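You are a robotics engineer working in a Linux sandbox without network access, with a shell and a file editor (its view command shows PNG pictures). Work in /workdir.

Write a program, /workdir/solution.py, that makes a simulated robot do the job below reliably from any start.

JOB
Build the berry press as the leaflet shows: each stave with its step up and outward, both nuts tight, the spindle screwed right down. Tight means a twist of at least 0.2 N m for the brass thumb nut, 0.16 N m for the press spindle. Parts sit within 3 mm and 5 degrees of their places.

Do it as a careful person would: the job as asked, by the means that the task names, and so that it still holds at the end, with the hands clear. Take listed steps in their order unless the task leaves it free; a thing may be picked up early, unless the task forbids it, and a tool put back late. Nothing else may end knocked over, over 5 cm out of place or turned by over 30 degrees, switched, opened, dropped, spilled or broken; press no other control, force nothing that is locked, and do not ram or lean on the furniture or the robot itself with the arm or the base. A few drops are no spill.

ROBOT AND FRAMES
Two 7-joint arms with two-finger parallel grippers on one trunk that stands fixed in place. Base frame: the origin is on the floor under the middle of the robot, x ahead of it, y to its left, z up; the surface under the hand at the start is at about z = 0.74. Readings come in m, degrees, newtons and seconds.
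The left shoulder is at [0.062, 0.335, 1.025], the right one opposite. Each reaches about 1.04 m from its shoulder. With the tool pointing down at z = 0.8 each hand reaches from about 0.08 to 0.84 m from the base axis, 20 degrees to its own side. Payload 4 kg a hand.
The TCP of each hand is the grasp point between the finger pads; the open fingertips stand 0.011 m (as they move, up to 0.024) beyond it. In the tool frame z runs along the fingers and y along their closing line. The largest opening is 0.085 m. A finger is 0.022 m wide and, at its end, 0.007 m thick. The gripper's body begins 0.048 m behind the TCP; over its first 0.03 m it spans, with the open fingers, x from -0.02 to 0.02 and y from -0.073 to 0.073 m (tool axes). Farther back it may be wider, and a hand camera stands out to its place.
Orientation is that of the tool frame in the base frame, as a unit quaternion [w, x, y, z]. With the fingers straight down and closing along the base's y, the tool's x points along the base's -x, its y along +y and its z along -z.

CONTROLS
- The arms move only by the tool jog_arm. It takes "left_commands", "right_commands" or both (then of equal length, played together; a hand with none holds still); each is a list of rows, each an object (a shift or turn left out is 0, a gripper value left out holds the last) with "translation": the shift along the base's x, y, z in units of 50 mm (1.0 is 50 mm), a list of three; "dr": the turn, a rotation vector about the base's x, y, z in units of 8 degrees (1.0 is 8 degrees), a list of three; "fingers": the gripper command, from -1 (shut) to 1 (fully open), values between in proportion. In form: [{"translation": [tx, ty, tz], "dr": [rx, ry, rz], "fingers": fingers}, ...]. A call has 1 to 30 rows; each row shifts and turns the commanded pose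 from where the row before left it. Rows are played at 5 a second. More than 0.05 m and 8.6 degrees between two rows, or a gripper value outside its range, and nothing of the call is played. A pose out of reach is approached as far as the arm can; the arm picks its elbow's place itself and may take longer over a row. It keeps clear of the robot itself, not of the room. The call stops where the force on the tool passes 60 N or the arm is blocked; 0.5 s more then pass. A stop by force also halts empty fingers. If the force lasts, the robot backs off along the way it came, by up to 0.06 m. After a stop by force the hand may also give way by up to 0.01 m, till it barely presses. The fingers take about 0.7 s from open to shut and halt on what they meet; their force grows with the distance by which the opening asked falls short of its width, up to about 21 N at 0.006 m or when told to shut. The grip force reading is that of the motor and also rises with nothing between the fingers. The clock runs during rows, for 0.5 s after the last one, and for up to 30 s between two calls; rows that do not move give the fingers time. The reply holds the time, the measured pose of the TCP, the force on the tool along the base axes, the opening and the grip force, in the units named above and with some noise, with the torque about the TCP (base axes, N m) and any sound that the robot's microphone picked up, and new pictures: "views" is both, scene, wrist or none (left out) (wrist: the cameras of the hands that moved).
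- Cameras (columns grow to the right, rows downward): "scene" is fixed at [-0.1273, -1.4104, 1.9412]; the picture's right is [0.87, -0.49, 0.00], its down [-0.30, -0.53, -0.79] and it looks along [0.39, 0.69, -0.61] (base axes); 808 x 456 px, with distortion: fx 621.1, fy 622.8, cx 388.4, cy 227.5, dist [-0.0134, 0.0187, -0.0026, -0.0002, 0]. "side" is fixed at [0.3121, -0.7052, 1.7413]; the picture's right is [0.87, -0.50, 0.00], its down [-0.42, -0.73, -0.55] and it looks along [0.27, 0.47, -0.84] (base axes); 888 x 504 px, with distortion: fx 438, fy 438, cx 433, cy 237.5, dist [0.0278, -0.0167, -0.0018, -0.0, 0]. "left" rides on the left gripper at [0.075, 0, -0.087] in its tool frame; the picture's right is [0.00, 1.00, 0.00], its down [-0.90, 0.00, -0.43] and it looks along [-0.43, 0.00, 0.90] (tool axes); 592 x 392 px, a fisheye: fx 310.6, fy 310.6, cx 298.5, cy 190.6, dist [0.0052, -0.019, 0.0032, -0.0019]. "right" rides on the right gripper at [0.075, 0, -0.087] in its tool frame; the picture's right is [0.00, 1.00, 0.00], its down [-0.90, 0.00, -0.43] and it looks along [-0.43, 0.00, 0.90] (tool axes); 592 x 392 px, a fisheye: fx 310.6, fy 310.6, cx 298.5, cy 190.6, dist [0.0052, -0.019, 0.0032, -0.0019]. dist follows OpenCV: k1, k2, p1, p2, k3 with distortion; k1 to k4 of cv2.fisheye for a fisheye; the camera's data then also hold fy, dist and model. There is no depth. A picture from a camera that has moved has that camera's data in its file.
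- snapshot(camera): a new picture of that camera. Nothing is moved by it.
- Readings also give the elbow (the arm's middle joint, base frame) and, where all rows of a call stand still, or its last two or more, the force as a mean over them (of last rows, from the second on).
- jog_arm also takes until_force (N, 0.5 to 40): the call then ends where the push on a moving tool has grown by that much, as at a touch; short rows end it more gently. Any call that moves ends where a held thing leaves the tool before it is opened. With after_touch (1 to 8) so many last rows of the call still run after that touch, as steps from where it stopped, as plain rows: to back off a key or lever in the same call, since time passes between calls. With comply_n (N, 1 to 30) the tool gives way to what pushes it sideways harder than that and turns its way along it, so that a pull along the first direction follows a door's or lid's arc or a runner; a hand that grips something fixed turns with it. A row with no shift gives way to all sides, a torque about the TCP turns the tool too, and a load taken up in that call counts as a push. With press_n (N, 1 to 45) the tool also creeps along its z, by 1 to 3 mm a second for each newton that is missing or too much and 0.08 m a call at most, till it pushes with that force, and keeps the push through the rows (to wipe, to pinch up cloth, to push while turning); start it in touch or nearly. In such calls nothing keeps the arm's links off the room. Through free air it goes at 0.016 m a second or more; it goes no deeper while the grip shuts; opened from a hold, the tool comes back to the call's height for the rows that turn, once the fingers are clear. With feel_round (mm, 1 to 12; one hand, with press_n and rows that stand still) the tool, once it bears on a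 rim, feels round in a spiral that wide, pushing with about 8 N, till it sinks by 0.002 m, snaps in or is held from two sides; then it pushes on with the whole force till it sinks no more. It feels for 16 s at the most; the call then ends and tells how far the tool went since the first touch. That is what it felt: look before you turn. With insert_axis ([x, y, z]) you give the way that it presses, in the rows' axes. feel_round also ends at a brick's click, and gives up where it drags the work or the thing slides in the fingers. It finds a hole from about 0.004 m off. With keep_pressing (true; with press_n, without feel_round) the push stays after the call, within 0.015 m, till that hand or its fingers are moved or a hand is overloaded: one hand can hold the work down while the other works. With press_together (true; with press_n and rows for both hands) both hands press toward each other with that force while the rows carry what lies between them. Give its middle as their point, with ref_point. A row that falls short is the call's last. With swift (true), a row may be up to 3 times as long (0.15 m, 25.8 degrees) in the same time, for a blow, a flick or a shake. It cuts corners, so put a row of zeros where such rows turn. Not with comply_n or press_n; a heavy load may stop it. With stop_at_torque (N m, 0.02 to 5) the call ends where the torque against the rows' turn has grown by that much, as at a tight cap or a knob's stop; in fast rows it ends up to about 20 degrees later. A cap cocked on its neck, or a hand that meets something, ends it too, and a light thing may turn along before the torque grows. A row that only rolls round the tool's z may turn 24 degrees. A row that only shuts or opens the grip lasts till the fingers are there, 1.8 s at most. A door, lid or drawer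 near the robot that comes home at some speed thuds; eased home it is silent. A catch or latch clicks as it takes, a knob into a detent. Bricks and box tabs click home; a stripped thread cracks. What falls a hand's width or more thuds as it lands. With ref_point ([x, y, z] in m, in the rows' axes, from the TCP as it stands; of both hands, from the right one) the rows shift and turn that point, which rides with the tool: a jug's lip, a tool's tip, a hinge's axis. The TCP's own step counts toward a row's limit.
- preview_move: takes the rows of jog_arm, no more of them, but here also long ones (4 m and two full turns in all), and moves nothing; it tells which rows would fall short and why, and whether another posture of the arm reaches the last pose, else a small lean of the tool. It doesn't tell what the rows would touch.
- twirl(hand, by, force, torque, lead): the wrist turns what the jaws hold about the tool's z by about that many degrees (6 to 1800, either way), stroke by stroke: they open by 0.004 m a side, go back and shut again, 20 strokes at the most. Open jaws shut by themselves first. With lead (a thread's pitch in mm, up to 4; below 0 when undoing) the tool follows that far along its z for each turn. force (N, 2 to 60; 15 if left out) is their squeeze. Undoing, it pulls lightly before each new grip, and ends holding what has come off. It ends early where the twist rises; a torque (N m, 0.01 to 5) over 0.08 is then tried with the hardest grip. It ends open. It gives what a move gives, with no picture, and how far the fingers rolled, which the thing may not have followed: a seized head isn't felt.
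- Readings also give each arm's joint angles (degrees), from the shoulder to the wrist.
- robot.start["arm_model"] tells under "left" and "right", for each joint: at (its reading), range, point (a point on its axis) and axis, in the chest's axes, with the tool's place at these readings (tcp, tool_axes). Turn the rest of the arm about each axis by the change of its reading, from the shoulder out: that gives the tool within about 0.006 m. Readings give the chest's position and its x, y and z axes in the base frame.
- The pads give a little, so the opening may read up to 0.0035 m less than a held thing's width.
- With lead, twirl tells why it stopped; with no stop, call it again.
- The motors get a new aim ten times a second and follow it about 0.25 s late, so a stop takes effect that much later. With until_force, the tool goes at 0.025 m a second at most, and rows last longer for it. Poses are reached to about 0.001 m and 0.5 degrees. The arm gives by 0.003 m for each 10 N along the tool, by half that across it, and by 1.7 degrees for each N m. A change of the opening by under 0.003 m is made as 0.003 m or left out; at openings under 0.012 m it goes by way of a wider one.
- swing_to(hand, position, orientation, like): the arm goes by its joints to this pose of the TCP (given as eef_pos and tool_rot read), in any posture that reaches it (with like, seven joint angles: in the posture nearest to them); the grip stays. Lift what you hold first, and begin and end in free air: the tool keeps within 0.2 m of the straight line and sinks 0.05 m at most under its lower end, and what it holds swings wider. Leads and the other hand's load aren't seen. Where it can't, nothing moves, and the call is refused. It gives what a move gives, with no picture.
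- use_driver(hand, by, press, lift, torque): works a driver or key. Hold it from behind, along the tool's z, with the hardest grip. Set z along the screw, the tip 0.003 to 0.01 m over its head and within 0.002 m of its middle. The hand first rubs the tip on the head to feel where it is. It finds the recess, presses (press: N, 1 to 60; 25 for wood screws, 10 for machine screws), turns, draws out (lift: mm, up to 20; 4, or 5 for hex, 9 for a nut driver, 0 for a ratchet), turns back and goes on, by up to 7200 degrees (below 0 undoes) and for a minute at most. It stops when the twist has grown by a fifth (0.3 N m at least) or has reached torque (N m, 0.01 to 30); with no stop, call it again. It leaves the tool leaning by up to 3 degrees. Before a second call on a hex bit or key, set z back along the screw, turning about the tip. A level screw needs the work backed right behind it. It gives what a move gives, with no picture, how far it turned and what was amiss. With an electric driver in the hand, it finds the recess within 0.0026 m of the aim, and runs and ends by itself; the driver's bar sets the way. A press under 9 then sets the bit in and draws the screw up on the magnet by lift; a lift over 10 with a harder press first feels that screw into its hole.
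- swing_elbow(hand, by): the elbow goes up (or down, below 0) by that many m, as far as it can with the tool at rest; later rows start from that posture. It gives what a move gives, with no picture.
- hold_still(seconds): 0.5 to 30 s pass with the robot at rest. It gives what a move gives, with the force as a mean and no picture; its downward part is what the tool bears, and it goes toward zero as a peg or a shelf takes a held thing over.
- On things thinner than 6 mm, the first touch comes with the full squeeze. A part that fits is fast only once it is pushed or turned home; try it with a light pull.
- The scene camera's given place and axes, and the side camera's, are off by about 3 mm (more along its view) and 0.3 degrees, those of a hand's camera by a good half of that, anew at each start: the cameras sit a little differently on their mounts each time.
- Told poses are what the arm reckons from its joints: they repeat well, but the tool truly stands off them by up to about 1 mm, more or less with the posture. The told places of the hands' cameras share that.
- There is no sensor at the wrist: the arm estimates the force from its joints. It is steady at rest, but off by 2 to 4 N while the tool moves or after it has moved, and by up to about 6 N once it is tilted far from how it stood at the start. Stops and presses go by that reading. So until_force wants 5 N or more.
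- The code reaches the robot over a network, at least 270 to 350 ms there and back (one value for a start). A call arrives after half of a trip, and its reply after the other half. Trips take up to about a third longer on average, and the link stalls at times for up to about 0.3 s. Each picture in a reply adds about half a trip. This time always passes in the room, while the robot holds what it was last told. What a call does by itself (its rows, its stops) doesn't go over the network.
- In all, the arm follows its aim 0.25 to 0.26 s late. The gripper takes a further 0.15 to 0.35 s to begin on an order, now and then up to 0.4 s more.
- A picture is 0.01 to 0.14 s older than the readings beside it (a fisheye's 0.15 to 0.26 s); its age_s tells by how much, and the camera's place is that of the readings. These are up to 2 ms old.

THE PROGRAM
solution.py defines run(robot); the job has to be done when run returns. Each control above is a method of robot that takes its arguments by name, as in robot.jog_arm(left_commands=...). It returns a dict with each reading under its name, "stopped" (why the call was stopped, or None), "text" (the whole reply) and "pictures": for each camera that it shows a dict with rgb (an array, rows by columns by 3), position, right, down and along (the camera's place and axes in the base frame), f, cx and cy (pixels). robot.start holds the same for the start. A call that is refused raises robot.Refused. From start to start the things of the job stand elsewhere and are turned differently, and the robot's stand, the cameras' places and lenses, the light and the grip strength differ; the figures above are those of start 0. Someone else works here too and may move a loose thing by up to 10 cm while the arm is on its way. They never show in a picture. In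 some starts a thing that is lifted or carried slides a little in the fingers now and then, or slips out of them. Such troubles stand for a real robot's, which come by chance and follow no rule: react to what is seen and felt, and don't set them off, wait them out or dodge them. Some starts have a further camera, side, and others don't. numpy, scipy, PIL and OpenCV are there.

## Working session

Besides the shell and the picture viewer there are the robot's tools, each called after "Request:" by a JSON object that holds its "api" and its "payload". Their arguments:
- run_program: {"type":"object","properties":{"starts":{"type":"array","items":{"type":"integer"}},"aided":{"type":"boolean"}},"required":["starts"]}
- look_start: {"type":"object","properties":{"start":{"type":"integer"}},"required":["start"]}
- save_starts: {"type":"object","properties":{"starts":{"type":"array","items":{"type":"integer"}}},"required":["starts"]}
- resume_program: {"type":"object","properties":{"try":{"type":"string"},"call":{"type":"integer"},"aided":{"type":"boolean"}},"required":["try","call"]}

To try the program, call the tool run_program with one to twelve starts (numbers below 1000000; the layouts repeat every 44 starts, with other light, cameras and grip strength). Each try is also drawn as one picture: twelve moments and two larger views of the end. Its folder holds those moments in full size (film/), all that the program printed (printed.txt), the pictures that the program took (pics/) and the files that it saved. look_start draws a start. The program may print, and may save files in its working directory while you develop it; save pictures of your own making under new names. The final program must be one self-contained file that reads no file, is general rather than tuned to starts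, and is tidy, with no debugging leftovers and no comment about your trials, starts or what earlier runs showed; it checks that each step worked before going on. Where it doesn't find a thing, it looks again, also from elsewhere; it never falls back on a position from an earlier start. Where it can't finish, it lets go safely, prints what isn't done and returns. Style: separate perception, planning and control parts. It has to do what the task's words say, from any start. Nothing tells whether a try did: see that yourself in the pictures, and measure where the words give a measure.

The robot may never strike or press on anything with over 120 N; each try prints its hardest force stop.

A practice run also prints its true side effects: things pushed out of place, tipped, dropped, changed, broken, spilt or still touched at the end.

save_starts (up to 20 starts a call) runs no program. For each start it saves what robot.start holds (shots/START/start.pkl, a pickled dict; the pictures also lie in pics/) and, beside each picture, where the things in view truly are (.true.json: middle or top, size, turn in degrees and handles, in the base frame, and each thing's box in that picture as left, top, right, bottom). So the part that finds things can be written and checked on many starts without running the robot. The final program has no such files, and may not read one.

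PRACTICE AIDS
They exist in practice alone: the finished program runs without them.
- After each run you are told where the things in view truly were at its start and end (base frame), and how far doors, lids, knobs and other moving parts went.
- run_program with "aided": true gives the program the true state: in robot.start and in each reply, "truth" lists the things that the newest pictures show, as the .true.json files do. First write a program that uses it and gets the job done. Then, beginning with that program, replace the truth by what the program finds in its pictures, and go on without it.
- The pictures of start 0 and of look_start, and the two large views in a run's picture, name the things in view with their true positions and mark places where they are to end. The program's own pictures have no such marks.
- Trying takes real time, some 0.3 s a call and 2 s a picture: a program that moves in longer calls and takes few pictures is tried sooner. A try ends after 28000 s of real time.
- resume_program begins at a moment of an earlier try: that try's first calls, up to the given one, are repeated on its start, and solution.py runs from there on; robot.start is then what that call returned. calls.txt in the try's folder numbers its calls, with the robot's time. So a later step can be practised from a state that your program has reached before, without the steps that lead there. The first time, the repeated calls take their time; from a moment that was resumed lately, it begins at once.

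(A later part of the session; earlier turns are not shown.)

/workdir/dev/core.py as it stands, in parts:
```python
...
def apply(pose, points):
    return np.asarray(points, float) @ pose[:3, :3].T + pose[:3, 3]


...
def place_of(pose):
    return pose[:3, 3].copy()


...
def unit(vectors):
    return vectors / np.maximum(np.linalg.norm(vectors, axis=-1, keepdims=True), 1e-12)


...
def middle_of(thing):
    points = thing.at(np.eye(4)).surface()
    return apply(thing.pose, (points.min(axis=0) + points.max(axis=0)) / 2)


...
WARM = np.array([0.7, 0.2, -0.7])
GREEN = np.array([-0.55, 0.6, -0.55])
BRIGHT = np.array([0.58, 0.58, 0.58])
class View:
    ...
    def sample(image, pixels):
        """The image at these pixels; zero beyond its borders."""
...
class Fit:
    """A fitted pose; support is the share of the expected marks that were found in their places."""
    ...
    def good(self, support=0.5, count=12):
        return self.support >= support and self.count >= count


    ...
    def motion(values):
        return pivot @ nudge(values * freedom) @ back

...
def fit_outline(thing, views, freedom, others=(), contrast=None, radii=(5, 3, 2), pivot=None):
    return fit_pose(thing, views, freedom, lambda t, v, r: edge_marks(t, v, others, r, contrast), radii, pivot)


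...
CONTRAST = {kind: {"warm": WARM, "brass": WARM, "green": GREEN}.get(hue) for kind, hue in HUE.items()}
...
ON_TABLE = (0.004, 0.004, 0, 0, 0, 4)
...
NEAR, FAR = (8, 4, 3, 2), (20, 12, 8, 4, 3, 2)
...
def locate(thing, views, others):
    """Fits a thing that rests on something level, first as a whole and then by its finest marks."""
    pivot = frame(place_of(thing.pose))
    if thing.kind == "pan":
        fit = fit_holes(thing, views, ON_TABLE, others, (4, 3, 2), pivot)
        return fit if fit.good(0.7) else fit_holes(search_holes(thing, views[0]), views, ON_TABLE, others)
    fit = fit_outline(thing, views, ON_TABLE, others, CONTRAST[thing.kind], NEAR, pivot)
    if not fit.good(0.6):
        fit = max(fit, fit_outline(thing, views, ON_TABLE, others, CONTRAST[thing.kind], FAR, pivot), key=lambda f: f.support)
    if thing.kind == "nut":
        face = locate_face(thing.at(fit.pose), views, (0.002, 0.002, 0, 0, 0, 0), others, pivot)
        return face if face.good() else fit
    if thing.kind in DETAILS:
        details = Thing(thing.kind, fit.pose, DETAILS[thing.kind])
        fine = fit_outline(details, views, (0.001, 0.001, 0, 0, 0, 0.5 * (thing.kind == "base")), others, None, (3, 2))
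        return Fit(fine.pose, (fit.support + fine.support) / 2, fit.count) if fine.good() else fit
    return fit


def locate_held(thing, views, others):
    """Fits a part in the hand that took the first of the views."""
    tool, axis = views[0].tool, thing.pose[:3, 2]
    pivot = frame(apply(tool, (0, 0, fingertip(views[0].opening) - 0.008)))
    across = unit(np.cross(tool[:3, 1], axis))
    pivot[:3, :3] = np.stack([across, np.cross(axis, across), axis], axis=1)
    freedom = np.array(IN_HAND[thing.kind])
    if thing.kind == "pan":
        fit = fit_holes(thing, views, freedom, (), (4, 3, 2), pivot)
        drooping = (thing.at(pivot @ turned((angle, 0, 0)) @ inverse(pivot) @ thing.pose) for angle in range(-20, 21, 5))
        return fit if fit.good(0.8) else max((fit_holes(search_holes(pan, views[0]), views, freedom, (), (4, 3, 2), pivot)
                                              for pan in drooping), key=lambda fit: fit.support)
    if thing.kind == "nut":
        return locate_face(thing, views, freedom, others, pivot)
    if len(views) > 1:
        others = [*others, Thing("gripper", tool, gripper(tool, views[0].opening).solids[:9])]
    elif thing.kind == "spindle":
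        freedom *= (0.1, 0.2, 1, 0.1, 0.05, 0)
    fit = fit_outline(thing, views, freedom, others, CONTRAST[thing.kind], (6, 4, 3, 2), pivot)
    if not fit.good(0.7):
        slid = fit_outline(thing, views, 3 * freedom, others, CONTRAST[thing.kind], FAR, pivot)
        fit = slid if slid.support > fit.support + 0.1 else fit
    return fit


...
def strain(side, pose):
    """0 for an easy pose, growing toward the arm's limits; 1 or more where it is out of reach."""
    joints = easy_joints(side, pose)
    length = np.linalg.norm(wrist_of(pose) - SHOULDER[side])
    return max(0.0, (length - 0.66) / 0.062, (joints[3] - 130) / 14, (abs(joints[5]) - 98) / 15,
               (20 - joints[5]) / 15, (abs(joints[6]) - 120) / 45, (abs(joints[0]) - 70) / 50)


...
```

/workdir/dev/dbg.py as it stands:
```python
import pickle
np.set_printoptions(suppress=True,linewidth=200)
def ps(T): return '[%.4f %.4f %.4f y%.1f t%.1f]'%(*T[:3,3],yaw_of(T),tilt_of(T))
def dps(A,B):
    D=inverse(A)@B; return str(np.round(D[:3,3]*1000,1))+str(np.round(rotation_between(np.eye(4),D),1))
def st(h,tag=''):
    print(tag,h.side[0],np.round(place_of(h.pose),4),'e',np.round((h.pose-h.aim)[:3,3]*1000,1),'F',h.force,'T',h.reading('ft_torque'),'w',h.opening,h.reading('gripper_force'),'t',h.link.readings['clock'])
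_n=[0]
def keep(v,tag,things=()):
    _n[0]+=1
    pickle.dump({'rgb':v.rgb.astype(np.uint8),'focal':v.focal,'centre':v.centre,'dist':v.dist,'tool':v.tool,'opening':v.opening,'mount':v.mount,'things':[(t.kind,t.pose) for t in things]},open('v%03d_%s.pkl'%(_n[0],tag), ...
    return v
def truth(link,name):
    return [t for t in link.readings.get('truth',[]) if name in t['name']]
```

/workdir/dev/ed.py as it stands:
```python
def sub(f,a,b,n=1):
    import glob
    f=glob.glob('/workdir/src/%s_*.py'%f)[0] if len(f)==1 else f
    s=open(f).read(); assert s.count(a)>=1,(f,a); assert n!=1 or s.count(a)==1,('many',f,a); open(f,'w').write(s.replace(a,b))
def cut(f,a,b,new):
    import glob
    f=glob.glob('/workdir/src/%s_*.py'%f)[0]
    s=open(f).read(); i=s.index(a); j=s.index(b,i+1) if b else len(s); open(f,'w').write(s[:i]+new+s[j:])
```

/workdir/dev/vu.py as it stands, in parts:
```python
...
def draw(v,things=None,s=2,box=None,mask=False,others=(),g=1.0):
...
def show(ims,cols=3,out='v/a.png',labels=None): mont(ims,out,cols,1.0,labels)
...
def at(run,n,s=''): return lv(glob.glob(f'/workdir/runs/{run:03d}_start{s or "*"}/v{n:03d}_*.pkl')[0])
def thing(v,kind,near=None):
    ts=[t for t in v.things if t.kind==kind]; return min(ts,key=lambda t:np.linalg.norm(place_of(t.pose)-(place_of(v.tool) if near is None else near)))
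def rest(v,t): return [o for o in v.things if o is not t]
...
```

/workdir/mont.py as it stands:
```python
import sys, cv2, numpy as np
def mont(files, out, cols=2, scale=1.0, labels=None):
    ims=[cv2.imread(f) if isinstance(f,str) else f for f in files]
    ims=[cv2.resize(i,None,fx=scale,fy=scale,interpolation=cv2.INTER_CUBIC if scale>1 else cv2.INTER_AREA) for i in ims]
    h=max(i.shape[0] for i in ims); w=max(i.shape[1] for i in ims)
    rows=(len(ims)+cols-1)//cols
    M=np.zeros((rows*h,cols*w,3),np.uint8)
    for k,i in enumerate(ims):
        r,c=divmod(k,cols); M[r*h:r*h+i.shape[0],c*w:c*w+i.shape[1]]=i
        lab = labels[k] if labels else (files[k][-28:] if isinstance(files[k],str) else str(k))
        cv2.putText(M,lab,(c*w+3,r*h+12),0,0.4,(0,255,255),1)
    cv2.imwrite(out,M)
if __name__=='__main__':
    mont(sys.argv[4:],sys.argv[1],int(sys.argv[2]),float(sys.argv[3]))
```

```bash
cd /workdir; cat src/c_vision.py
```

```text
# =====================================================================================
# Perception
# =====================================================================================

CAMERA = frame((0.075, 0, -0.087)) @ turned((0, -25.5, 0)) @ frame(yaw=90)
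WARM = np.array([0.7, 0.2, -0.7])
GREEN = np.array([-0.55, 0.6, -0.55])
BRIGHT = np.array([0.58, 0.58, 0.58])


class View:
    """One picture of a hand's fisheye camera, with the hand's pose at that moment."""

    def __init__(self, picture, tcp, opening, mount=np.eye(4)):
        self.rgb = np.asarray(picture["rgb"], np.float32)
        self.focal = np.array([picture["f"], picture.get("fy", picture["f"])])
        self.centre = np.array([picture["cx"], picture["cy"]])
        self.dist = np.asarray(picture["dist"], float)
        u, _, vt = np.linalg.svd(np.array([picture["right"], picture["down"], picture["along"]]).T)
        self.tool = frame(tcp)
        self.tool[:3, :3] = u @ vt @ CAMERA[:3, :3].T
        self.opening, self.mount = opening, mount
        self._free = None

    @property
    def pose(self):
        return self.tool @ CAMERA @ self.mount

    @property
    def eye(self):
        return place_of(self.pose)

    def _stretch(self, angle):
        square = angle * angle
        k = self.dist
        return 1 + square * (k[0] + square * (k[1] + square * (k[2] + square * k[3])))

    def project(self, points, pose=None):
        q = apply(inverse(self.pose if pose is None else pose), points)
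        r = np.maximum(np.hypot(q[..., 0], q[..., 1]), 1e-12)
        angle = np.minimum(np.arctan2(r, q[..., 2]), 1.4)
        return q[..., :2] * (angle * self._stretch(angle) / r)[..., None] * self.focal + self.centre

    def rays(self, pixels):
        flat = (np.asarray(pixels, float) - self.centre) / self.focal
        r = np.maximum(np.linalg.norm(flat, axis=-1), 1e-12)
        angle = r
        for _ in range(6):
            angle = r / self._stretch(np.minimum(angle, 1.4))
        local = np.concatenate([flat * (np.sin(angle) / r)[..., None], np.cos(angle)[..., None]], axis=-1)
        return local @ self.pose[:3, :3].T

    def on_level(self, pixels, z):
        rays = self.rays(pixels)
        return self.eye + rays * ((z - self.eye[2]) / np.minimum(rays[..., 2], -1e-3))[..., None]

    @property
    def free(self):
        """1 where the picture shows the room, 0 on the own fingers and beyond the lens."""
        if self._free is None:
            height, width = self.rgb.shape[:2]
            covered = np.ones((height, width), np.uint8)
            cv2.circle(covered, tuple(int(c) for c in self.centre), int(1.04 * self.focal[0]), 0, -1)
            solids = gripper(self.tool, self.opening).solids
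            for group in (solids[:1], solids[1:4], solids[4:5], solids[5:8]):
                self.blot(covered, np.vstack([apply(self.tool @ s.pose, s.surface(0.02)) for s in group]))
            covered[int(self.centre[1] + 0.53 * self.focal[1]):] = 1
            self._free = 1 - cv2.dilate(covered, np.ones((5, 5), np.uint8)).astype(np.float32)
        return self._free

    def silhouette(self, thing):
        covered = np.zeros(self.rgb.shape[:2], np.uint8)
        for solid in thing.solids:
            self.blot(covered, apply(thing.pose @ solid.pose, solid.surface(0.01)))
        return cv2.dilate(covered, np.ones((3, 3), np.uint8))

    def blot(self, mask, points):
        """Marks the convex hull of these points in a mask of the picture's size."""
        cv2.fillConvexPoly(mask, cv2.convexHull(np.round(self.project(points)).astype(np.int32)), 1)

    @staticmethod
    def sample(image, pixels):
        """The image at these pixels; zero beyond its borders."""
        pixels = np.asarray(pixels, np.float32)
        count = pixels[..., 0].size
        grid = np.zeros((max(1, -(-count // 1024)) * 1024, 2), np.float32)
        grid[:count] = pixels.reshape(-1, 2)
        values = cv2.remap(image, grid.reshape(-1, 1024, 2), None, cv2.INTER_LINEAR)
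        return values.reshape(-1, *image.shape[2:])[:count].reshape(pixels.shape[:-1] + image.shape[2:])

    def shows(self, points, things=()):
        """Which of the points are in the picture and hidden by none of the things."""
        seen = self.sample(self.free, self.project(points)) > 0.99
        sight = points - self.eye
        short = 1 - 0.001 / np.linalg.norm(sight, axis=1)
        for thing in things:
            seen &= thing.entries(self.eye, sight).min(axis=0) > short
        return seen


def nudge(step):
    """A small change of pose from three shifts and a rotation vector."""
    return frame(step[:3]) @ turned(step[3:])


def visible_outline(thing, view, others):
    """Points on the thing's silhouette in this view, with their image normals pointing inward."""
    spacing = max(0.0012, 0.007 * np.linalg.norm(place_of(thing.pose) - view.eye))
    points, normals = [np.zeros((0, 3))], [np.zeros((0, 2))]
    for solid in thing.solids:
        place = thing.pose @ solid.pose
        rows = solid.outline(apply(inverse(place), view.eye), spacing) if solid.paint else []
        if not len(rows):
            continue
        point = apply(place, rows[:, 0])
        tangent, inward = rows[:, 1] @ place[:3, :3].T, rows[:, 2] @ place[:3, :3].T
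        keep = view.shows(point - 0.0002 * inward, [thing, *others])
        behind = thing.entries(view.eye, point - 0.0006 * inward - view.eye)
        for other, entry in zip(thing.solids, behind):
            if other is not solid and other.paint == solid.paint:
                keep &= ~np.isfinite(entry)
        pixel = view.project(point)
        along = unit(view.project(point + 1e-4 * tangent) - pixel)
        normal = np.stack([-along[:, 1], along[:, 0]], axis=1)
        normal *= np.where(np.sum(normal * (view.project(point + 1e-4 * inward) - pixel), axis=1) < 0, -1, 1)[:, None]
        points.append(point[keep])
        normals.append(normal[keep])
    return np.vstack(points), np.vstack(normals)


def find_edges(view, pixels, normals, radius, contrast):
    """The strongest colour step along each normal: its offset in pixels and its strength."""
    offsets = np.arange(-radius - 1.5, radius + 1.75, 0.5)
    line = pixels[:, None] + offsets[None, :, None] * normals[:, None]
    along = np.stack([normals[:, 1], -normals[:, 0]], axis=1)[:, None]
    profile = sum(view.sample(view.rgb, line + t * along) for t in (-1, 0, 1)) / 3
    change = profile[:, 4:] + profile[:, 3:-1] - profile[:, 1:-3] - profile[:, :-4]
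    strength = np.linalg.norm(change, axis=2) / 2
    if contrast is not None:
        strength *= np.clip(3 * (change @ contrast) / (2 * strength + 1e-6), 0, 1)
    free = view.sample(view.free, line) > 0.99
    strength *= free[:, 4:] & free[:, :-4]
    offsets = offsets[2:-2]
    inner = strength[:, 1:-1]
    peaks = inner * ((inner >= strength[:, :-2]) & (inner > strength[:, 2:]))
    best = np.argmax(np.sqrt(peaks) * np.exp(-0.3 * (offsets[1:-1] / radius) ** 2), axis=1)
    rows = np.arange(len(pixels))
    a, b, c = strength[rows, best], strength[rows, best + 1], strength[rows, best + 2]
    fine = np.clip(0.5 * (a - c) / np.minimum(a - 2 * b + c, -1e-6), -0.5, 0.5)
    return offsets[best + 1] + 0.5 * fine, peaks[rows, best]


def spot_map(view, size, place):
    """How much each pixel looks like the middle of a dark spot of this size near the place."""
    sigma = max(0.9, 0.3 * view.focal[0] * size / np.linalg.norm(place - view.eye))
    grey = np.log(view.rgb.mean(axis=2) + 8)
    return cv2.GaussianBlur(grey, (0, 0), 2.2 * sigma) - cv2.GaussianBlur(grey, (0, 0), sigma)


def find_spots(view, points, size, radius):
    """The pixel of a dark spot of this size near each point, and how distinct it is."""
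    depth = spot_map(view, size, points.mean(axis=0))
    span = np.arange(-radius - 1, radius + 2)
    window = np.round(view.project(points))[:, None, None] + np.stack(np.meshgrid(span, span), axis=-1)
    values = view.sample(depth, window)
    rows = np.arange(len(points))
    i, j = np.unravel_index(values[:, 1:-1, 1:-1].reshape(len(points), -1).argmax(axis=1), (len(span) - 2,) * 2)
    i, j = i + 1, j + 1
    top = values[rows, i, j]
    fine, is_peak = [], np.ones(len(points), bool)
    for a, c in ((values[rows, i, j - 1], values[rows, i, j + 1]), (values[rows, i - 1, j], values[rows, i + 1, j])):
        fine.append(np.clip(0.5 * (a - c) / np.minimum(a - 2 * top + c, -1e-6), -0.5, 0.5))
        is_peak &= (top >= a) & (top >= c)
    return window[rows, i, j] + np.stack(fine, axis=1), top * is_peak


class Fit:
    """A fitted pose; support is the share of the expected marks that were found in their places."""

    def __init__(self, pose, support, count):
        self.pose, self.support, self.count = pose, support, count

    def good(self, support=0.5, count=12):
        return self.support >= support and self.count >= count


def edge_marks(thing, view, others, radius, contrast):
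    points, normals = visible_outline(thing, view, others)
    if not len(points):
        return points, normals, normals, np.zeros(0)
    pixels = view.project(points)
    offset, strength = find_edges(view, pixels, normals, radius, contrast)
    return points, pixels + offset[:, None] * normals, normals, np.clip((strength - 6) / 18, 0, 1)


def spot_marks(thing, view, others, radius, spots, size):
    points = apply(thing.pose, spots)
    points = points[view.shows(points + 0.0005 * thing.pose[:3, 2], [thing, *others])]
    if not len(points):
        return points, np.zeros((0, 2)), np.zeros((0, 2)), np.zeros(0)
    pixels, depth = find_spots(view, points, size, int(math.ceil(radius)))
    normals = np.repeat(np.eye(2), len(points), axis=0)
    return np.tile(points, (2, 1)), np.tile(pixels, (2, 1)), normals, np.tile(np.clip((depth - 0.015) / 0.03, 0, 1), 2)


def fit_pose(thing, views, freedom, marks, radii=(5, 3, 2), pivot=None):
    """Moves the thing till its marks lie where the pictures show them.

    `marks(thing, view, radius)` gives points, the pixels found for them, the directions in
    which these count, and weights. `freedom` is how far the thing may be expected to shift
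    and turn, along and about the axes of `pivot`.
    """
    pivot = thing.pose if pivot is None else pivot
    freedom, back = np.array(freedom, float), inverse(pivot)
    free, state = np.flatnonzero(freedom), np.zeros(6)
    support, count = 0.0, 0

    def motion(values):
        return pivot @ nudge(values * freedom) @ back

    for radius in radii:
        now = motion(state)
        found = [marks(thing.at(now @ thing.pose), view, radius) for view in views]
        weights = np.concatenate([f[3] for f in found])
        count = len(weights)
        if count < 4:
            break

        def misses(values):
            move = motion(values) @ inverse(now)
            return np.concatenate([np.sum((view.project(apply(move, points)) - pixels) * normals, axis=1)
                                   for view, (points, pixels, normals, _) in zip(views, found)])

        for scale in (0.6 * radius, 0.4 * radius, 0.25 * radius, 0.25 * radius):
            miss = misses(state)
            slopes = np.stack([(misses(state + 1e-3 * np.eye(6)[k]) - miss) / 1e-3 for k in free], axis=1)
            weighted = slopes * (weights / (1 + (miss / scale) ** 2) ** 2)[:, None]
            state[free] -= np.linalg.solve(weighted.T @ slopes + np.eye(len(free)), weighted.T @ miss + state[free])
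        support = float(np.mean((np.abs(misses(state)) < 1.0) & (weights > 0.2)))
    return Fit(motion(state) @ thing.pose, support, count)


def fit_outline(thing, views, freedom, others=(), contrast=None, radii=(5, 3, 2), pivot=None):
    return fit_pose(thing, views, freedom, lambda t, v, r: edge_marks(t, v, others, r, contrast), radii, pivot)


def fit_holes(pan, views, freedom, others=(), radii=(3, 2), pivot=None):
    return fit_pose(pan, views, freedom, lambda t, v, r: spot_marks(t, v, others, r, PAN_HOLES, 0.003), radii, pivot)


def search_holes(pan, view):
    """The pan, shifted by up to 15 mm and turned by up to 24 degrees so that its holes fall on dark spots."""
    depth = np.clip(spot_map(view, 0.003, place_of(pan.pose)), -0.05, 0.08) * view.free
    span = np.arange(-0.015, 0.0151, 0.00075)
    shifts = np.stack(np.meshgrid(span, span, [0]), axis=-1).reshape(-1, 1, 3)
    turns = np.arange(-24, 25, 2)
    scores = np.array([view.sample(depth, view.project(apply(pan.pose, shifts + apply(frame(yaw=turn), PAN_HOLES)))).sum(axis=1)
                       for turn in turns])
    turn, shift = np.unravel_index(scores.argmax(), scores.shape)
    return pan.at(pan.pose @ frame(shifts[shift, 0], turns[turn]))


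def calibrate_mount(views, pan, others):
    """The camera's true seat on the hand, from views of the pan's holes with the hand turned."""
    seen = []
    for view in views:
        fit = fit_holes(search_holes(pan, view), [view], (0.004, 0.004, 0.002, 0, 0, 3), others)
        if fit.good(0.7, 40):
            points = apply(fit.pose, PAN_HOLES)
            shown = view.shows(points + 0.0005 * UP, [pan.at(fit.pose), *others])
            seen.append((view, PAN_HOLES[shown], find_spots(view, points[shown], 0.003, 2)[0]))
            pan = pan.at(frame((*fit.pose[:2, 3], pan.pose[2, 3]), yaw_of(fit.pose)))
    if len(seen) < 3:
        raise Trouble("the pan's holes were not seen well enough")
    spread = np.array([0.002, 0.002, 0.003, 0.2, 0.2, 0.2])

    def pan_pose(x):
        return pan.pose @ frame((x[6] * 0.001, x[7] * 0.001, 0), x[8])

    def misses(x):
        mount = nudge(x[:6] * spread)
        return np.concatenate([(view.project(apply(pan_pose(x), holes), view.tool @ CAMERA @ mount) - pixels).ravel()
                               for view, holes, pixels in seen] + [0.7 * x[:6]])

    best = least_squares(misses, least_squares(misses, np.zeros(9)).x, loss="soft_l1", f_scale=0.5).x
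    return nudge(best[:6] * spread), pan_pose(best)
```

```bash
cd /workdir/dev; cat > t6.py <<'E'
from vu import *
ims=[]
for r,s,n,k in ((56,22,276,'stave'),(56,22,608,'stave'),(56,10,879,'post'),(56,7,784,'post'),(58,4,240,'hoop'),(56,30,636,'post')):
    v=at(r,n,s); t=thing(v,k); ims.append(draw(v,[t],2,box=(middle_of(t),110,110),others=rest(v,t))); print(r,s,n,np.round(v.rgb.mean(axis=(0,1))))
show(ims,3)
E
python3 t6.py
```

```text
56 22 276 [93. 90. 81.]
56 22 608 [79. 86. 88.]
56 10 879 [104.  99.  82.]
56 7 784 [129. 123. 115.]
58 4 240 [82. 93. 92.]
56 30 636 [90. 96. 96.]
```

View /workdir/v/a.png

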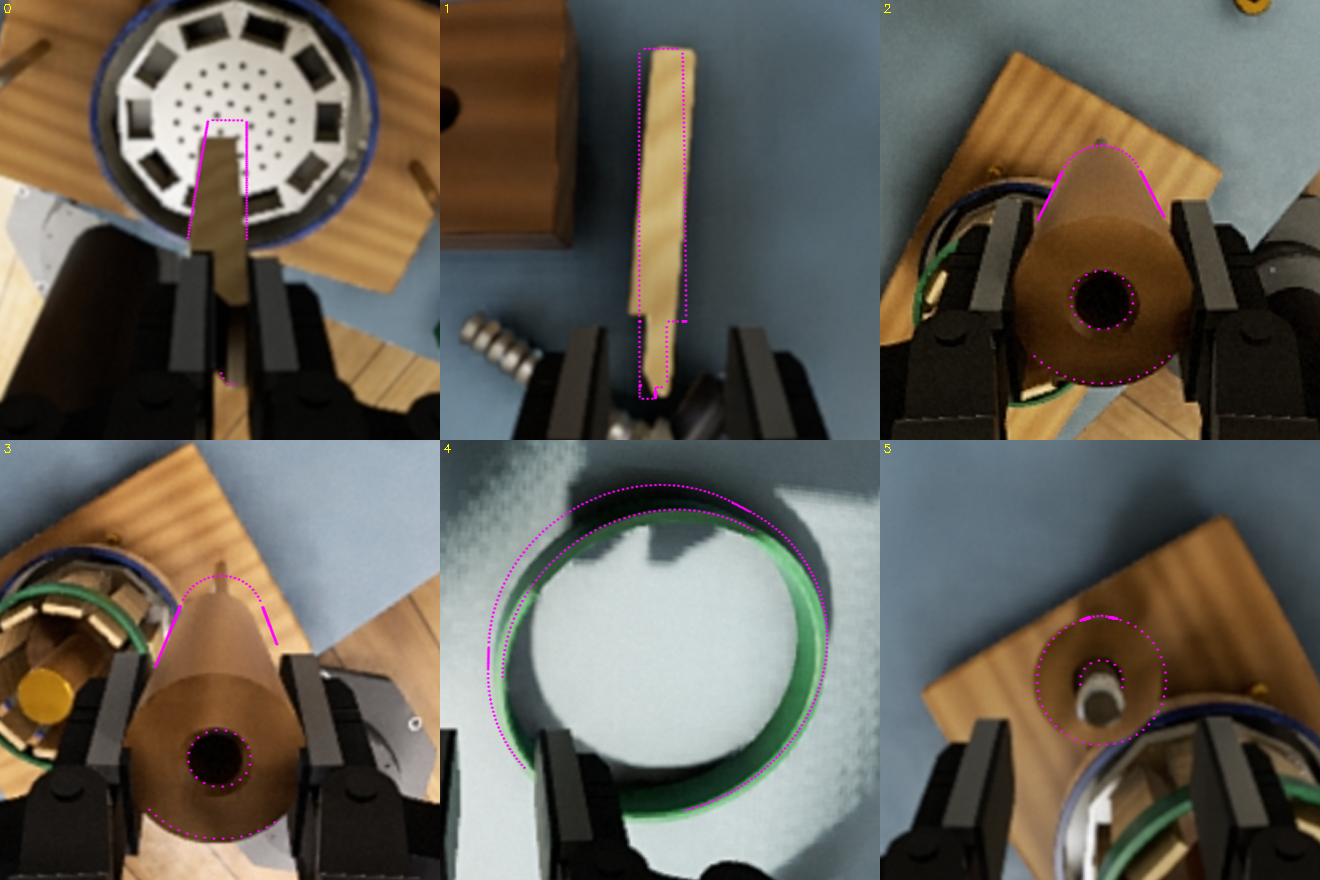

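```bash
cd /workdir/dev; cat > bench.py <<'E'
from vu import *
import re,collections
def cases(runs,fn):
    for r in runs:
      for f in sorted(glob.glob(f'/workdir/runs/{r:03d}_start*/log.txt')):
        s=int(f.split('start')[1].split('/')[0])
        for l in open(f):
            m=re.match(r'\[(\d+)\] (locate\w*) (\w+) (\d+) .* ([\d.]+) (\d+) <(\w+)',l)
            if m and m[2]==fn and m[4]=='1' and m[3]!='pan': yield r,s,int(m[1]),m[3],m[7],float(m[5])
old=core.find_edges
def make(W,G,off=12):
  def find_edges(view, pixels, normals, radius, contrast):
    offsets = np.arange(-radius - 1.5, radius + 1.75, 0.5)
    line = pixels[:, None] + offsets[None, :, None] * normals[:, None]
    along = np.stack([normals[:, 1], -normals[:, 0]], axis=1)[:, None]
    profile = sum(view.sample(view.rgb, line + t * along) for t in (-1, 0, 1)) / 3
    inside, outside = profile[:, 4:] + profile[:, 3:-1], profile[:, 1:-3] + profile[:, :-4]
    strength = np.linalg.norm(inside - outside, axis=2) / 2
    if contrast is not None:
        c = W if contrast is WARM else G if contrast is GREEN else contrast
        strength *= np.clip(4 * unit(np.log((inside + off) / (outside + off))) @ c, 0, 1)
    free = view.sample(view.free, line) > 0.99
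    strength *= free[:, 4:] & free[:, :-4]
    offsets = offsets[2:-2]
    inner = strength[:, 1:-1]
    peaks = inner * ((inner >= strength[:, :-2]) & (inner > strength[:, 2:]))
    best = np.argmax(np.sqrt(peaks) * np.exp(-0.3 * (offsets[1:-1] / radius) ** 2), axis=1)
    rows = np.arange(len(pixels))
    a, b, c = strength[rows, best], strength[rows, best + 1], strength[rows, best + 2]
    fine = np.clip(0.5 * (a - c) / np.minimum(a - 2 * b + c, -1e-6), -0.5, 0.5)
    return offsets[best + 1] + 0.5 * fine, peaks[rows, best]
  return find_edges
V={'old':old,'log':make(np.array([.71,0,-.71]),np.array([-.41,.82,-.41])),'none':lambda v,p,n,r,c:old(v,p,n,r,c if c is BRIGHT else None)}
if __name__=='__main__':
  fn=sys.argv[1]; R=collections.defaultdict(list); seen=collections.Counter()
  for r,s,n,k,by,sup in cases((56,58),fn):
    seen[(s,k)]+=1
    if k=='stave' and seen[(s,k)]%3 and sup>0.5: continue
    try: v=at(r,n,s)
    except IndexError: continue
    ts=[t for t in v.things if t.kind==k]
    t=thing(v,k,apply(v.tool,(0,0,0.05))) if fn=='locate' else [t for t in v.things if t.kind==k][-1]
    out=[]
    for name,f in V.items():
        core.find_edges=f; fit=getattr(core,fn)(t,[v],rest(v,t)); out.append((fit.support,fit.pose))
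    R[k].append((f'{r}_{s}:{n}',t.pose,out))
  pickle.dump(dict(R),open(f'/tmp/bench_{fn}.pkl','wb'))
  for k,L in R.items():
    S=np.array([[o[0] for o in x[2]] for x in L]); D=np.array([[1000*np.linalg.norm(place_of(o[1])-place_of(x[2][0][1])) for o in x[2]] for x in L])
    print(k,len(L),'med',np.round(np.median(S,0),2),'p10',np.round(np.percentile(S,10,0),2),'dmed',np.round(np.median(D,0)[1:],2),'d90',np.round(np.percentile(D,90,0)[1:],2))
    for x,sv_,d in zip(L,S,D):
        if sv_[:2].min()<0.42 or d[1]>1.5: print('    ',x[0],np.round(sv_,2),np.round([1000*np.linalg.norm(place_of(o[1])-place_of(x[1])) for o in x[2]],1))
E
python3 bench.py locate > /tmp/b1 & python3 bench.py locate_held > /tmp/b2; wait; cat /tmp/b1; echo HELD; cat /tmp/b2
```

```text
beam 32 med [0.81 0.82 0.8 ] p10 [0.7  0.73 0.75] dmed [0.04 0.17] d90 [0.32 0.8 ]
     56_20:47 [0.04 0.05 0.27] [11.8 12.7  3.3]
base 78 med [0.82 0.87 0.92] p10 [0.73 0.75 0.81] dmed [0.05 0.01] d90 [0.19 0.07]
stave 38 med [0.92 0.41 0.88] p10 [0.72 0.24 0.69] dmed [2.07 0.12] d90 [12.56  0.51]
     56_10:324 [0.95 0.29 0.9 ] [2.6 5.1 2.8]
     56_10:479 [0.91 0.24 0.87] [2.1 8.1 2. ]
     56_10:619 [0.83 0.48 0.86] [2.6 4.1 2.9]
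     56_11:325 [0.95 0.43 0.91] [ 2.2 11.8  2.2]
     56_11:396 [0.93 0.53 0.91] [2.1 0.6 2.2]
     56_11:483 [0.93 0.32 0.84] [2.3 1.6 2.3]
     56_12:172 [0.93 0.48 0.91] [ 1.1 10.9  1.6]
     56_12:266 [0.98 0.37 0.97] [ 0.8 14.1  1.1]
     56_12:331 [0.98 0.31 0.97] [1.4 1.7 1.6]
     56_15:204 [0.93 0.74 0.99] [1.9 1.9 2.1]
     56_15:281 [0.93 0.31 0.88] [1.9 1.4 2. ]
     56_20:298 [0.98 0.38 0.96] [0.8 1.2 0.8]
     56_20:388 [0.98 0.4  0.93] [0.5 1.8 0.4]
     56_22:477 [0.88 0.17 0.97] [ 2.8 13.3  2.8]
     56_22:608 [0.31 0.32 0.66] [2.  1.2 3.8]
     56_22:638 [0.36 0.39 0.67] [2.6 3.7 3.5]
     56_22:727 [0.41 0.37 0.44] [8.9 0.9 8.8]
     56_27:209 [0.67 0.6  0.66] [1.6 3.6 1.6]
     56_27:415 [0.96 0.4  0.94] [2.8 1.2 2.8]
     56_30:259 [0.95 0.55 0.92] [2.1 1.3 2.1]
     56_30:328 [0.98 0.27 0.98] [2.  3.2 2.1]
     56_30:445 [0.97 0.26 0.95] [ 2.2 12.6  2.2]
     56_6:190 [0.97 0.24 0.94] [1.8 3.9 1.6]
     56_6:413 [0.77 0.22 0.77] [4.4 8.  4.4]
     56_7:361 [0.78 0.39 0.83] [1.1 4.5 1.1]
     56_7:509 [0.89 0.55 0.88] [1.6 8.7 1.6]
     56_8:214 [0.92 0.23 0.88] [4.9 7.3 5.1]
     56_8:280 [0.88 0.62 0.8 ] [4.8 8.6 4.7]
     56_8:339 [0.88 0.41 0.83] [4.4 3.7 4.4]
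hoop 16 med [0.73 0.81 0.78] p10 [0.45 0.67 0.56] dmed [0.07 0.17] d90 [3.07 2.35]
     56_20:439 [0.47 0.67 0.6 ] [2.2 2.3 2.4]
     56_30:516 [0.48 0.89 0.49] [2.7 2.4 2.3]
     58_20:246 [0.44 0.67 0.57] [1.9 2.7 2.8]
     58_4:240 [0.34 0.72 0.61] [2.9 3.3 3.4]
stamp 12 med [0.73 0.79 0.76] p10 [0.63 0.7  0.65] dmed [0.5  0.11] d90 [1.24 0.4 ]
     56_7:66 [0.83 0.67 0.85] [1.  2.5 0.9]
post 27 med [0.89 0.93 0.92] p10 [0.76 0.81 0.81] dmed [0.06 0.08] d90 [0.71 0.52]
     56_27:62 [0.51 0.65 0.82] [2.8 3.8 3.2]
nut 23 med [1. 1. 1.] p10 [0.37 0.41 0.42] dmed [0.01 0.01] d90 [0.51 0.69]
     56_10:954 [0. 0. 0.] [0.2 0.4 1.7]
     58_20:389 [0.31 0.33 0.37] [1.8 1.6 1.5]
     58_20:400 [0.31 0.35 0.39] [1.6 1.8 1.5]
spindle 9 med [0.61 0.61 0.61] p10 [0.36 0.36 0.36] dmed [0. 0.] d90 [0. 0.]
     58_20:407 [0.14 0.14 0.14] [16.3 16.3 16.3]
     58_4:412 [0.42 0.42 0.42] [2.3 2.3 2.3]
HELD
beam 61 med [0.94 0.94 0.97] p10 [0.82 0.86 0.93] dmed [0.16 0.07] d90 [0.45 0.69]
stave 63 med [0.78 0.79 0.91] p10 [0.4  0.57 0.77] dmed [1.33 1.2 ] d90 [5.84 5.19]
     56_10:286 [0.4  0.87 0.88] [0.7 1.1 1.1]
     56_10:381 [0.69 0.81 0.83] [3.  3.5 1.4]
     56_10:438 [0.68 0.82 0.87] [0.1 4.6 5.1]
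     56_10:517 [0.55 0.84 0.77] [0.1 4.7 1.8]
     56_10:686 [0.71 0.39 0.91] [0.3 1.4 1.3]
     56_20:276 [0.77 0.72 0.92] [2.6 1.5 1.4]
     56_20:330 [0.83 0.94 0.96] [0.7 1.8 1.8]
     56_22:236 [0.39 0.58 0.88] [4.9 2.4 2.3]
     56_22:243 [0.48 0.6  0.85] [4.6 2.9 2.8]
     56_22:276 [0.36 0.78 0.93] [ 0.7 11.6  7.7]
     56_22:305 [0.38 0.73 0.86] [ 0.4 11.4  7.6]
     56_22:397 [0.4  0.56 0.91] [3.9 0.6 1. ]
     56_22:404 [0.35 0.55 0.83] [2.4 3.8 4. ]
     56_22:434 [0.37 0.79 0.88] [2.1 7.  4.4]
     56_22:462 [0.32 0.62 0.88] [2.  4.5 3.3]
     56_27:225 [0.79 0.91 0.85] [0.1 1.5 1.6]
     56_27:289 [0.47 0.59 0.92] [1.2 1.6 1.3]
     56_30:186 [0.61 0.78 0.96] [2.9 2.4 1.9]
     56_30:269 [0.58 0.8  0.77] [1.7 3.7 0.9]
     56_30:335 [0.71 0.78 0.78] [2.5 5.1 1.3]
     56_30:411 [0.75 0.67 0.91] [2.2 1.4 1.1]
     56_6:157 [0.48 0.74 0.97] [2.9 2.  1.8]
     56_6:201 [0.58 0.63 0.58] [1.2 1.2 1.4]
     56_6:210 [0.47 0.42 0.55] [1.  2.8 1.4]
     56_6:311 [0.46 0.81 0.89] [0.4 4.8 3.2]
     56_6:455 [0.57 0.6  0.93] [0.9 2.7 2.5]
     56_7:393 [0.85 0.92 0.76] [3.5 5.4 2.4]
     56_7:432 [0.86 0.79 0.94] [1.9 1.1 1.2]
     56_8:288 [0.82 0.87 0.75] [1.2 3.3 0.5]
hoop 27 med [0.9  0.83 0.92] p10 [0.77 0.74 0.79] dmed [0.43 0.08] d90 [0.76 1.16]
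     56_7:561 [0.68 0.8  0.88] [1.8 0.5 0.7]
stamp 20 med [0.84 0.88 0.89] p10 [0.75 0.56 0.82] dmed [0.16 0.09] d90 [1.47 0.58]
     56_10:791 [0.75 0.86 0.81] [1.9 1.3 2. ]
     58_10:234 [0.75 0.84 0.84] [1.8 1.3 1.9]
post 56 med [0.69 0.82 0.88] p10 [0.32 0.62 0.76] dmed [0.61 0.63] d90 [5.68 5.2 ]
     56_10:821 [0.28 0.34 0.7 ] [0.6 0.3 0.5]
     56_10:879 [0.26 0.39 0.77] [0.4 0.9 0.6]
     56_27:67 [0.52 0.81 0.72] [0.2 3.8 1. ]
     56_30:600 [0.35 0.66 0.82] [0.3 0.2 0.7]
     56_30:630 [0.44 0.28 0.83] [0.8 1.4 0.9]
     56_7:627 [0.52 0.54 0.78] [6.8 1.2 1.6]
     56_7:635 [0.33 0.63 0.82] [0.6 6.2 5.5]
     56_7:666 [0.35 0.71 0.84] [0.6 5.7 5.4]
     56_7:688 [0.33 0.6  0.83] [0.6 5.7 5.6]
     56_7:773 [0.69 0.87 0.9 ] [1.2 0.9 1. ]
     56_7:775 [0.41 0.65 0.75] [8.3 1.9 2. ]
     56_7:784 [0.3  0.74 0.83] [0.9 7.1 6.5]
     56_7:813 [0.3  0.74 0.83] [0.8 6.9 6.5]
     56_7:836 [0.31 0.75 0.81] [0.9 7.  6.5]
     56_7:930 [0.39 0.62 0.76] [15.3  0.6  0.4]
     56_7:939 [0.31 0.67 0.82] [0.9 0.6 0.4]
     58_4:338 [0.68 0.71 0.89] [3.4 1.9 1.2]
nut 35 med [0.83 0.82 0.83] p10 [0.51 0.5  0.51] dmed [0.01 0.  ] d90 [0.04 0.  ]
spindle 13 med [0.47 0.47 0.47] p10 [0.38 0.38 0.38] dmed [0. 0.] d90 [0. 0.]
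     56_10:1105 [0.38 0.38 0.38] [0.9 0.9 0.9]
     56_20:705 [0.31 0.31 0.31] [0.6 0.6 0.6]
     56_20:707 [0.39 0.39 0.39] [1.1 1.1 1.1]
     56_7:1156 [0.39 0.39 0.39] [0.6 0.6 0.6]
     58_12:403 [0.38 0.38 0.38] [0.8 0.8 0.8]
```

```bash
cd /workdir/dev; cat > /tmp/e1.py <<'E'
from ed import *
sub('d','''    if not fit.good(0.6):
        fit = max(fit, fit_outline(thing, views, ON_TABLE, others, CONTRAST[thing.kind], FAR, pivot), key=lambda f: f.support)
''','''    if not fit.good(0.6):
        fit = max(fit, fit_outline(thing, views, ON_TABLE, others, None, NEAR, pivot),
                  fit_outline(thing, views, ON_TABLE, others, CONTRAST[thing.kind], FAR, pivot), key=lambda fit: fit.support)
''')
sub('d','''    fit = fit_outline(thing, views, freedom, others, CONTRAST[thing.kind], (6, 4, 3, 2), pivot)
    if not fit.good(0.7):
        slid = fit_outline(thing, views, 3 * freedom, others, CONTRAST[thing.kind], FAR, pivot)
''','''    fit = fit_outline(thing, views, freedom, others, None, (6, 4, 3, 2), pivot)
    if not fit.good(0.7):
        slid = fit_outline(thing, views, 3 * freedom, others, None, FAR, pivot)
''')
sub('c','''    return Fit(motion(state) @ thing.pose, support, count)
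''','''    return Fit(motion(state) @ thing.pose, support / SMOOTH_SHARE.get(thing.kind, 1), count)
''')
sub('c','''BRIGHT = np.array([0.58, 0.58, 0.58])
''','''BRIGHT = np.array([0.58, 0.58, 0.58])
# A thread makes an outline ragged, so that only this share of it can be found.
SMOOTH_SHARE = {"spindle": 0.7}
''')
sub('e','''(abs(joints[6]) - 120) / 45, (abs(joints[0]) - 70) / 50)''','''(abs(joints[6]) - 120) / 45, (joints[0] - 48) / 18, (-joints[0] - 70) / 50)''')
E
PYTHONPATH=$PYTHONPATH:. python3 /tmp/e1.py; grep -n "class Trouble" -A3 ../src/a_geometry.py; cd ..; grep -v TRUTH runs/056_start11/log.txt | grep -B6 -A3 "no free way" | cut -c1-200 | head -30;  grep -v TRUTH runs/058_start4/log.txt | grep -B4 -A2 "no free way" | cut -c1-200 | head -30
```

```text
26:class Trouble(Exception):
27-    """A step did not work out."""
28-
29-
[130] touch [ -0.  -0. -25.] True went -14.7 [0.4308 -0.3323 0.7403 y-29.8 t0.3] [1.2 0.9 0.4]
[136] locate base 1 [0.1 0.1 0. ][0.  0.  0.1] 0.59 630 <measure
[142] touch [ -0.2  -5.7 -21.3] False went -20.7 [0.5675 -0.0673 0.9116 y-92.1 t165.0] [ 1.2  1.  -0.1]
[149] touch [  5.8   9.3 -19.1] False went -18.8 [0.7676 -0.0738 0.9119 y58.1 t149.9] [-1.1 -1.6 -0.9]
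[157] saved 1 clock 379.8 real 298
[157] == step 2 the pan
[157] TROUBLE there is no free way for the hand < obtain use park travel route
[158] touch [0. 0. 0.] False went 0.1 [0.4677 -0.1257 0.9753 y-22.6 t165.0] [-0.1  1.4 -1.2]
[161] touch [ 0.  0. 20.] False went 20.5 [0.5756 0.0301 0.9866 y127.8 t150.0] [-0.2  0.  -1.3]
[186] survey  MISSING []
[140] touch [  3.5 -10.4 -19.1] False went -19.3 [0.6846 0.1430 0.7724 y108.5 t150.1] [-0.3 -1.3 -0.5]
[140] grip pan left [0.6839 0.1428 0.7732 y108.8 t150.0] lean30
[141] opening 0.0752
[143] locate_held pan 1 [ 0.2 -0.7  0.6][ 0.5 -0.3 -0.1] 1.00 72 <measure_load
[143] TROUBLE there is no free way for the hand < seat <lambda> line_up travel route
[144] touch [0. 0. 0.] False went 0.0 [0.2404 -0.5000 1.0802 y-44.9 t179.7] [-1.4 -0.5 -0.2]
[145] touch [0. 0. 0.] False went 0.0 [0.6856 0.1420 0.7698 y126.7 t0.3] [ 0.1 -1.7 -4.4]
```

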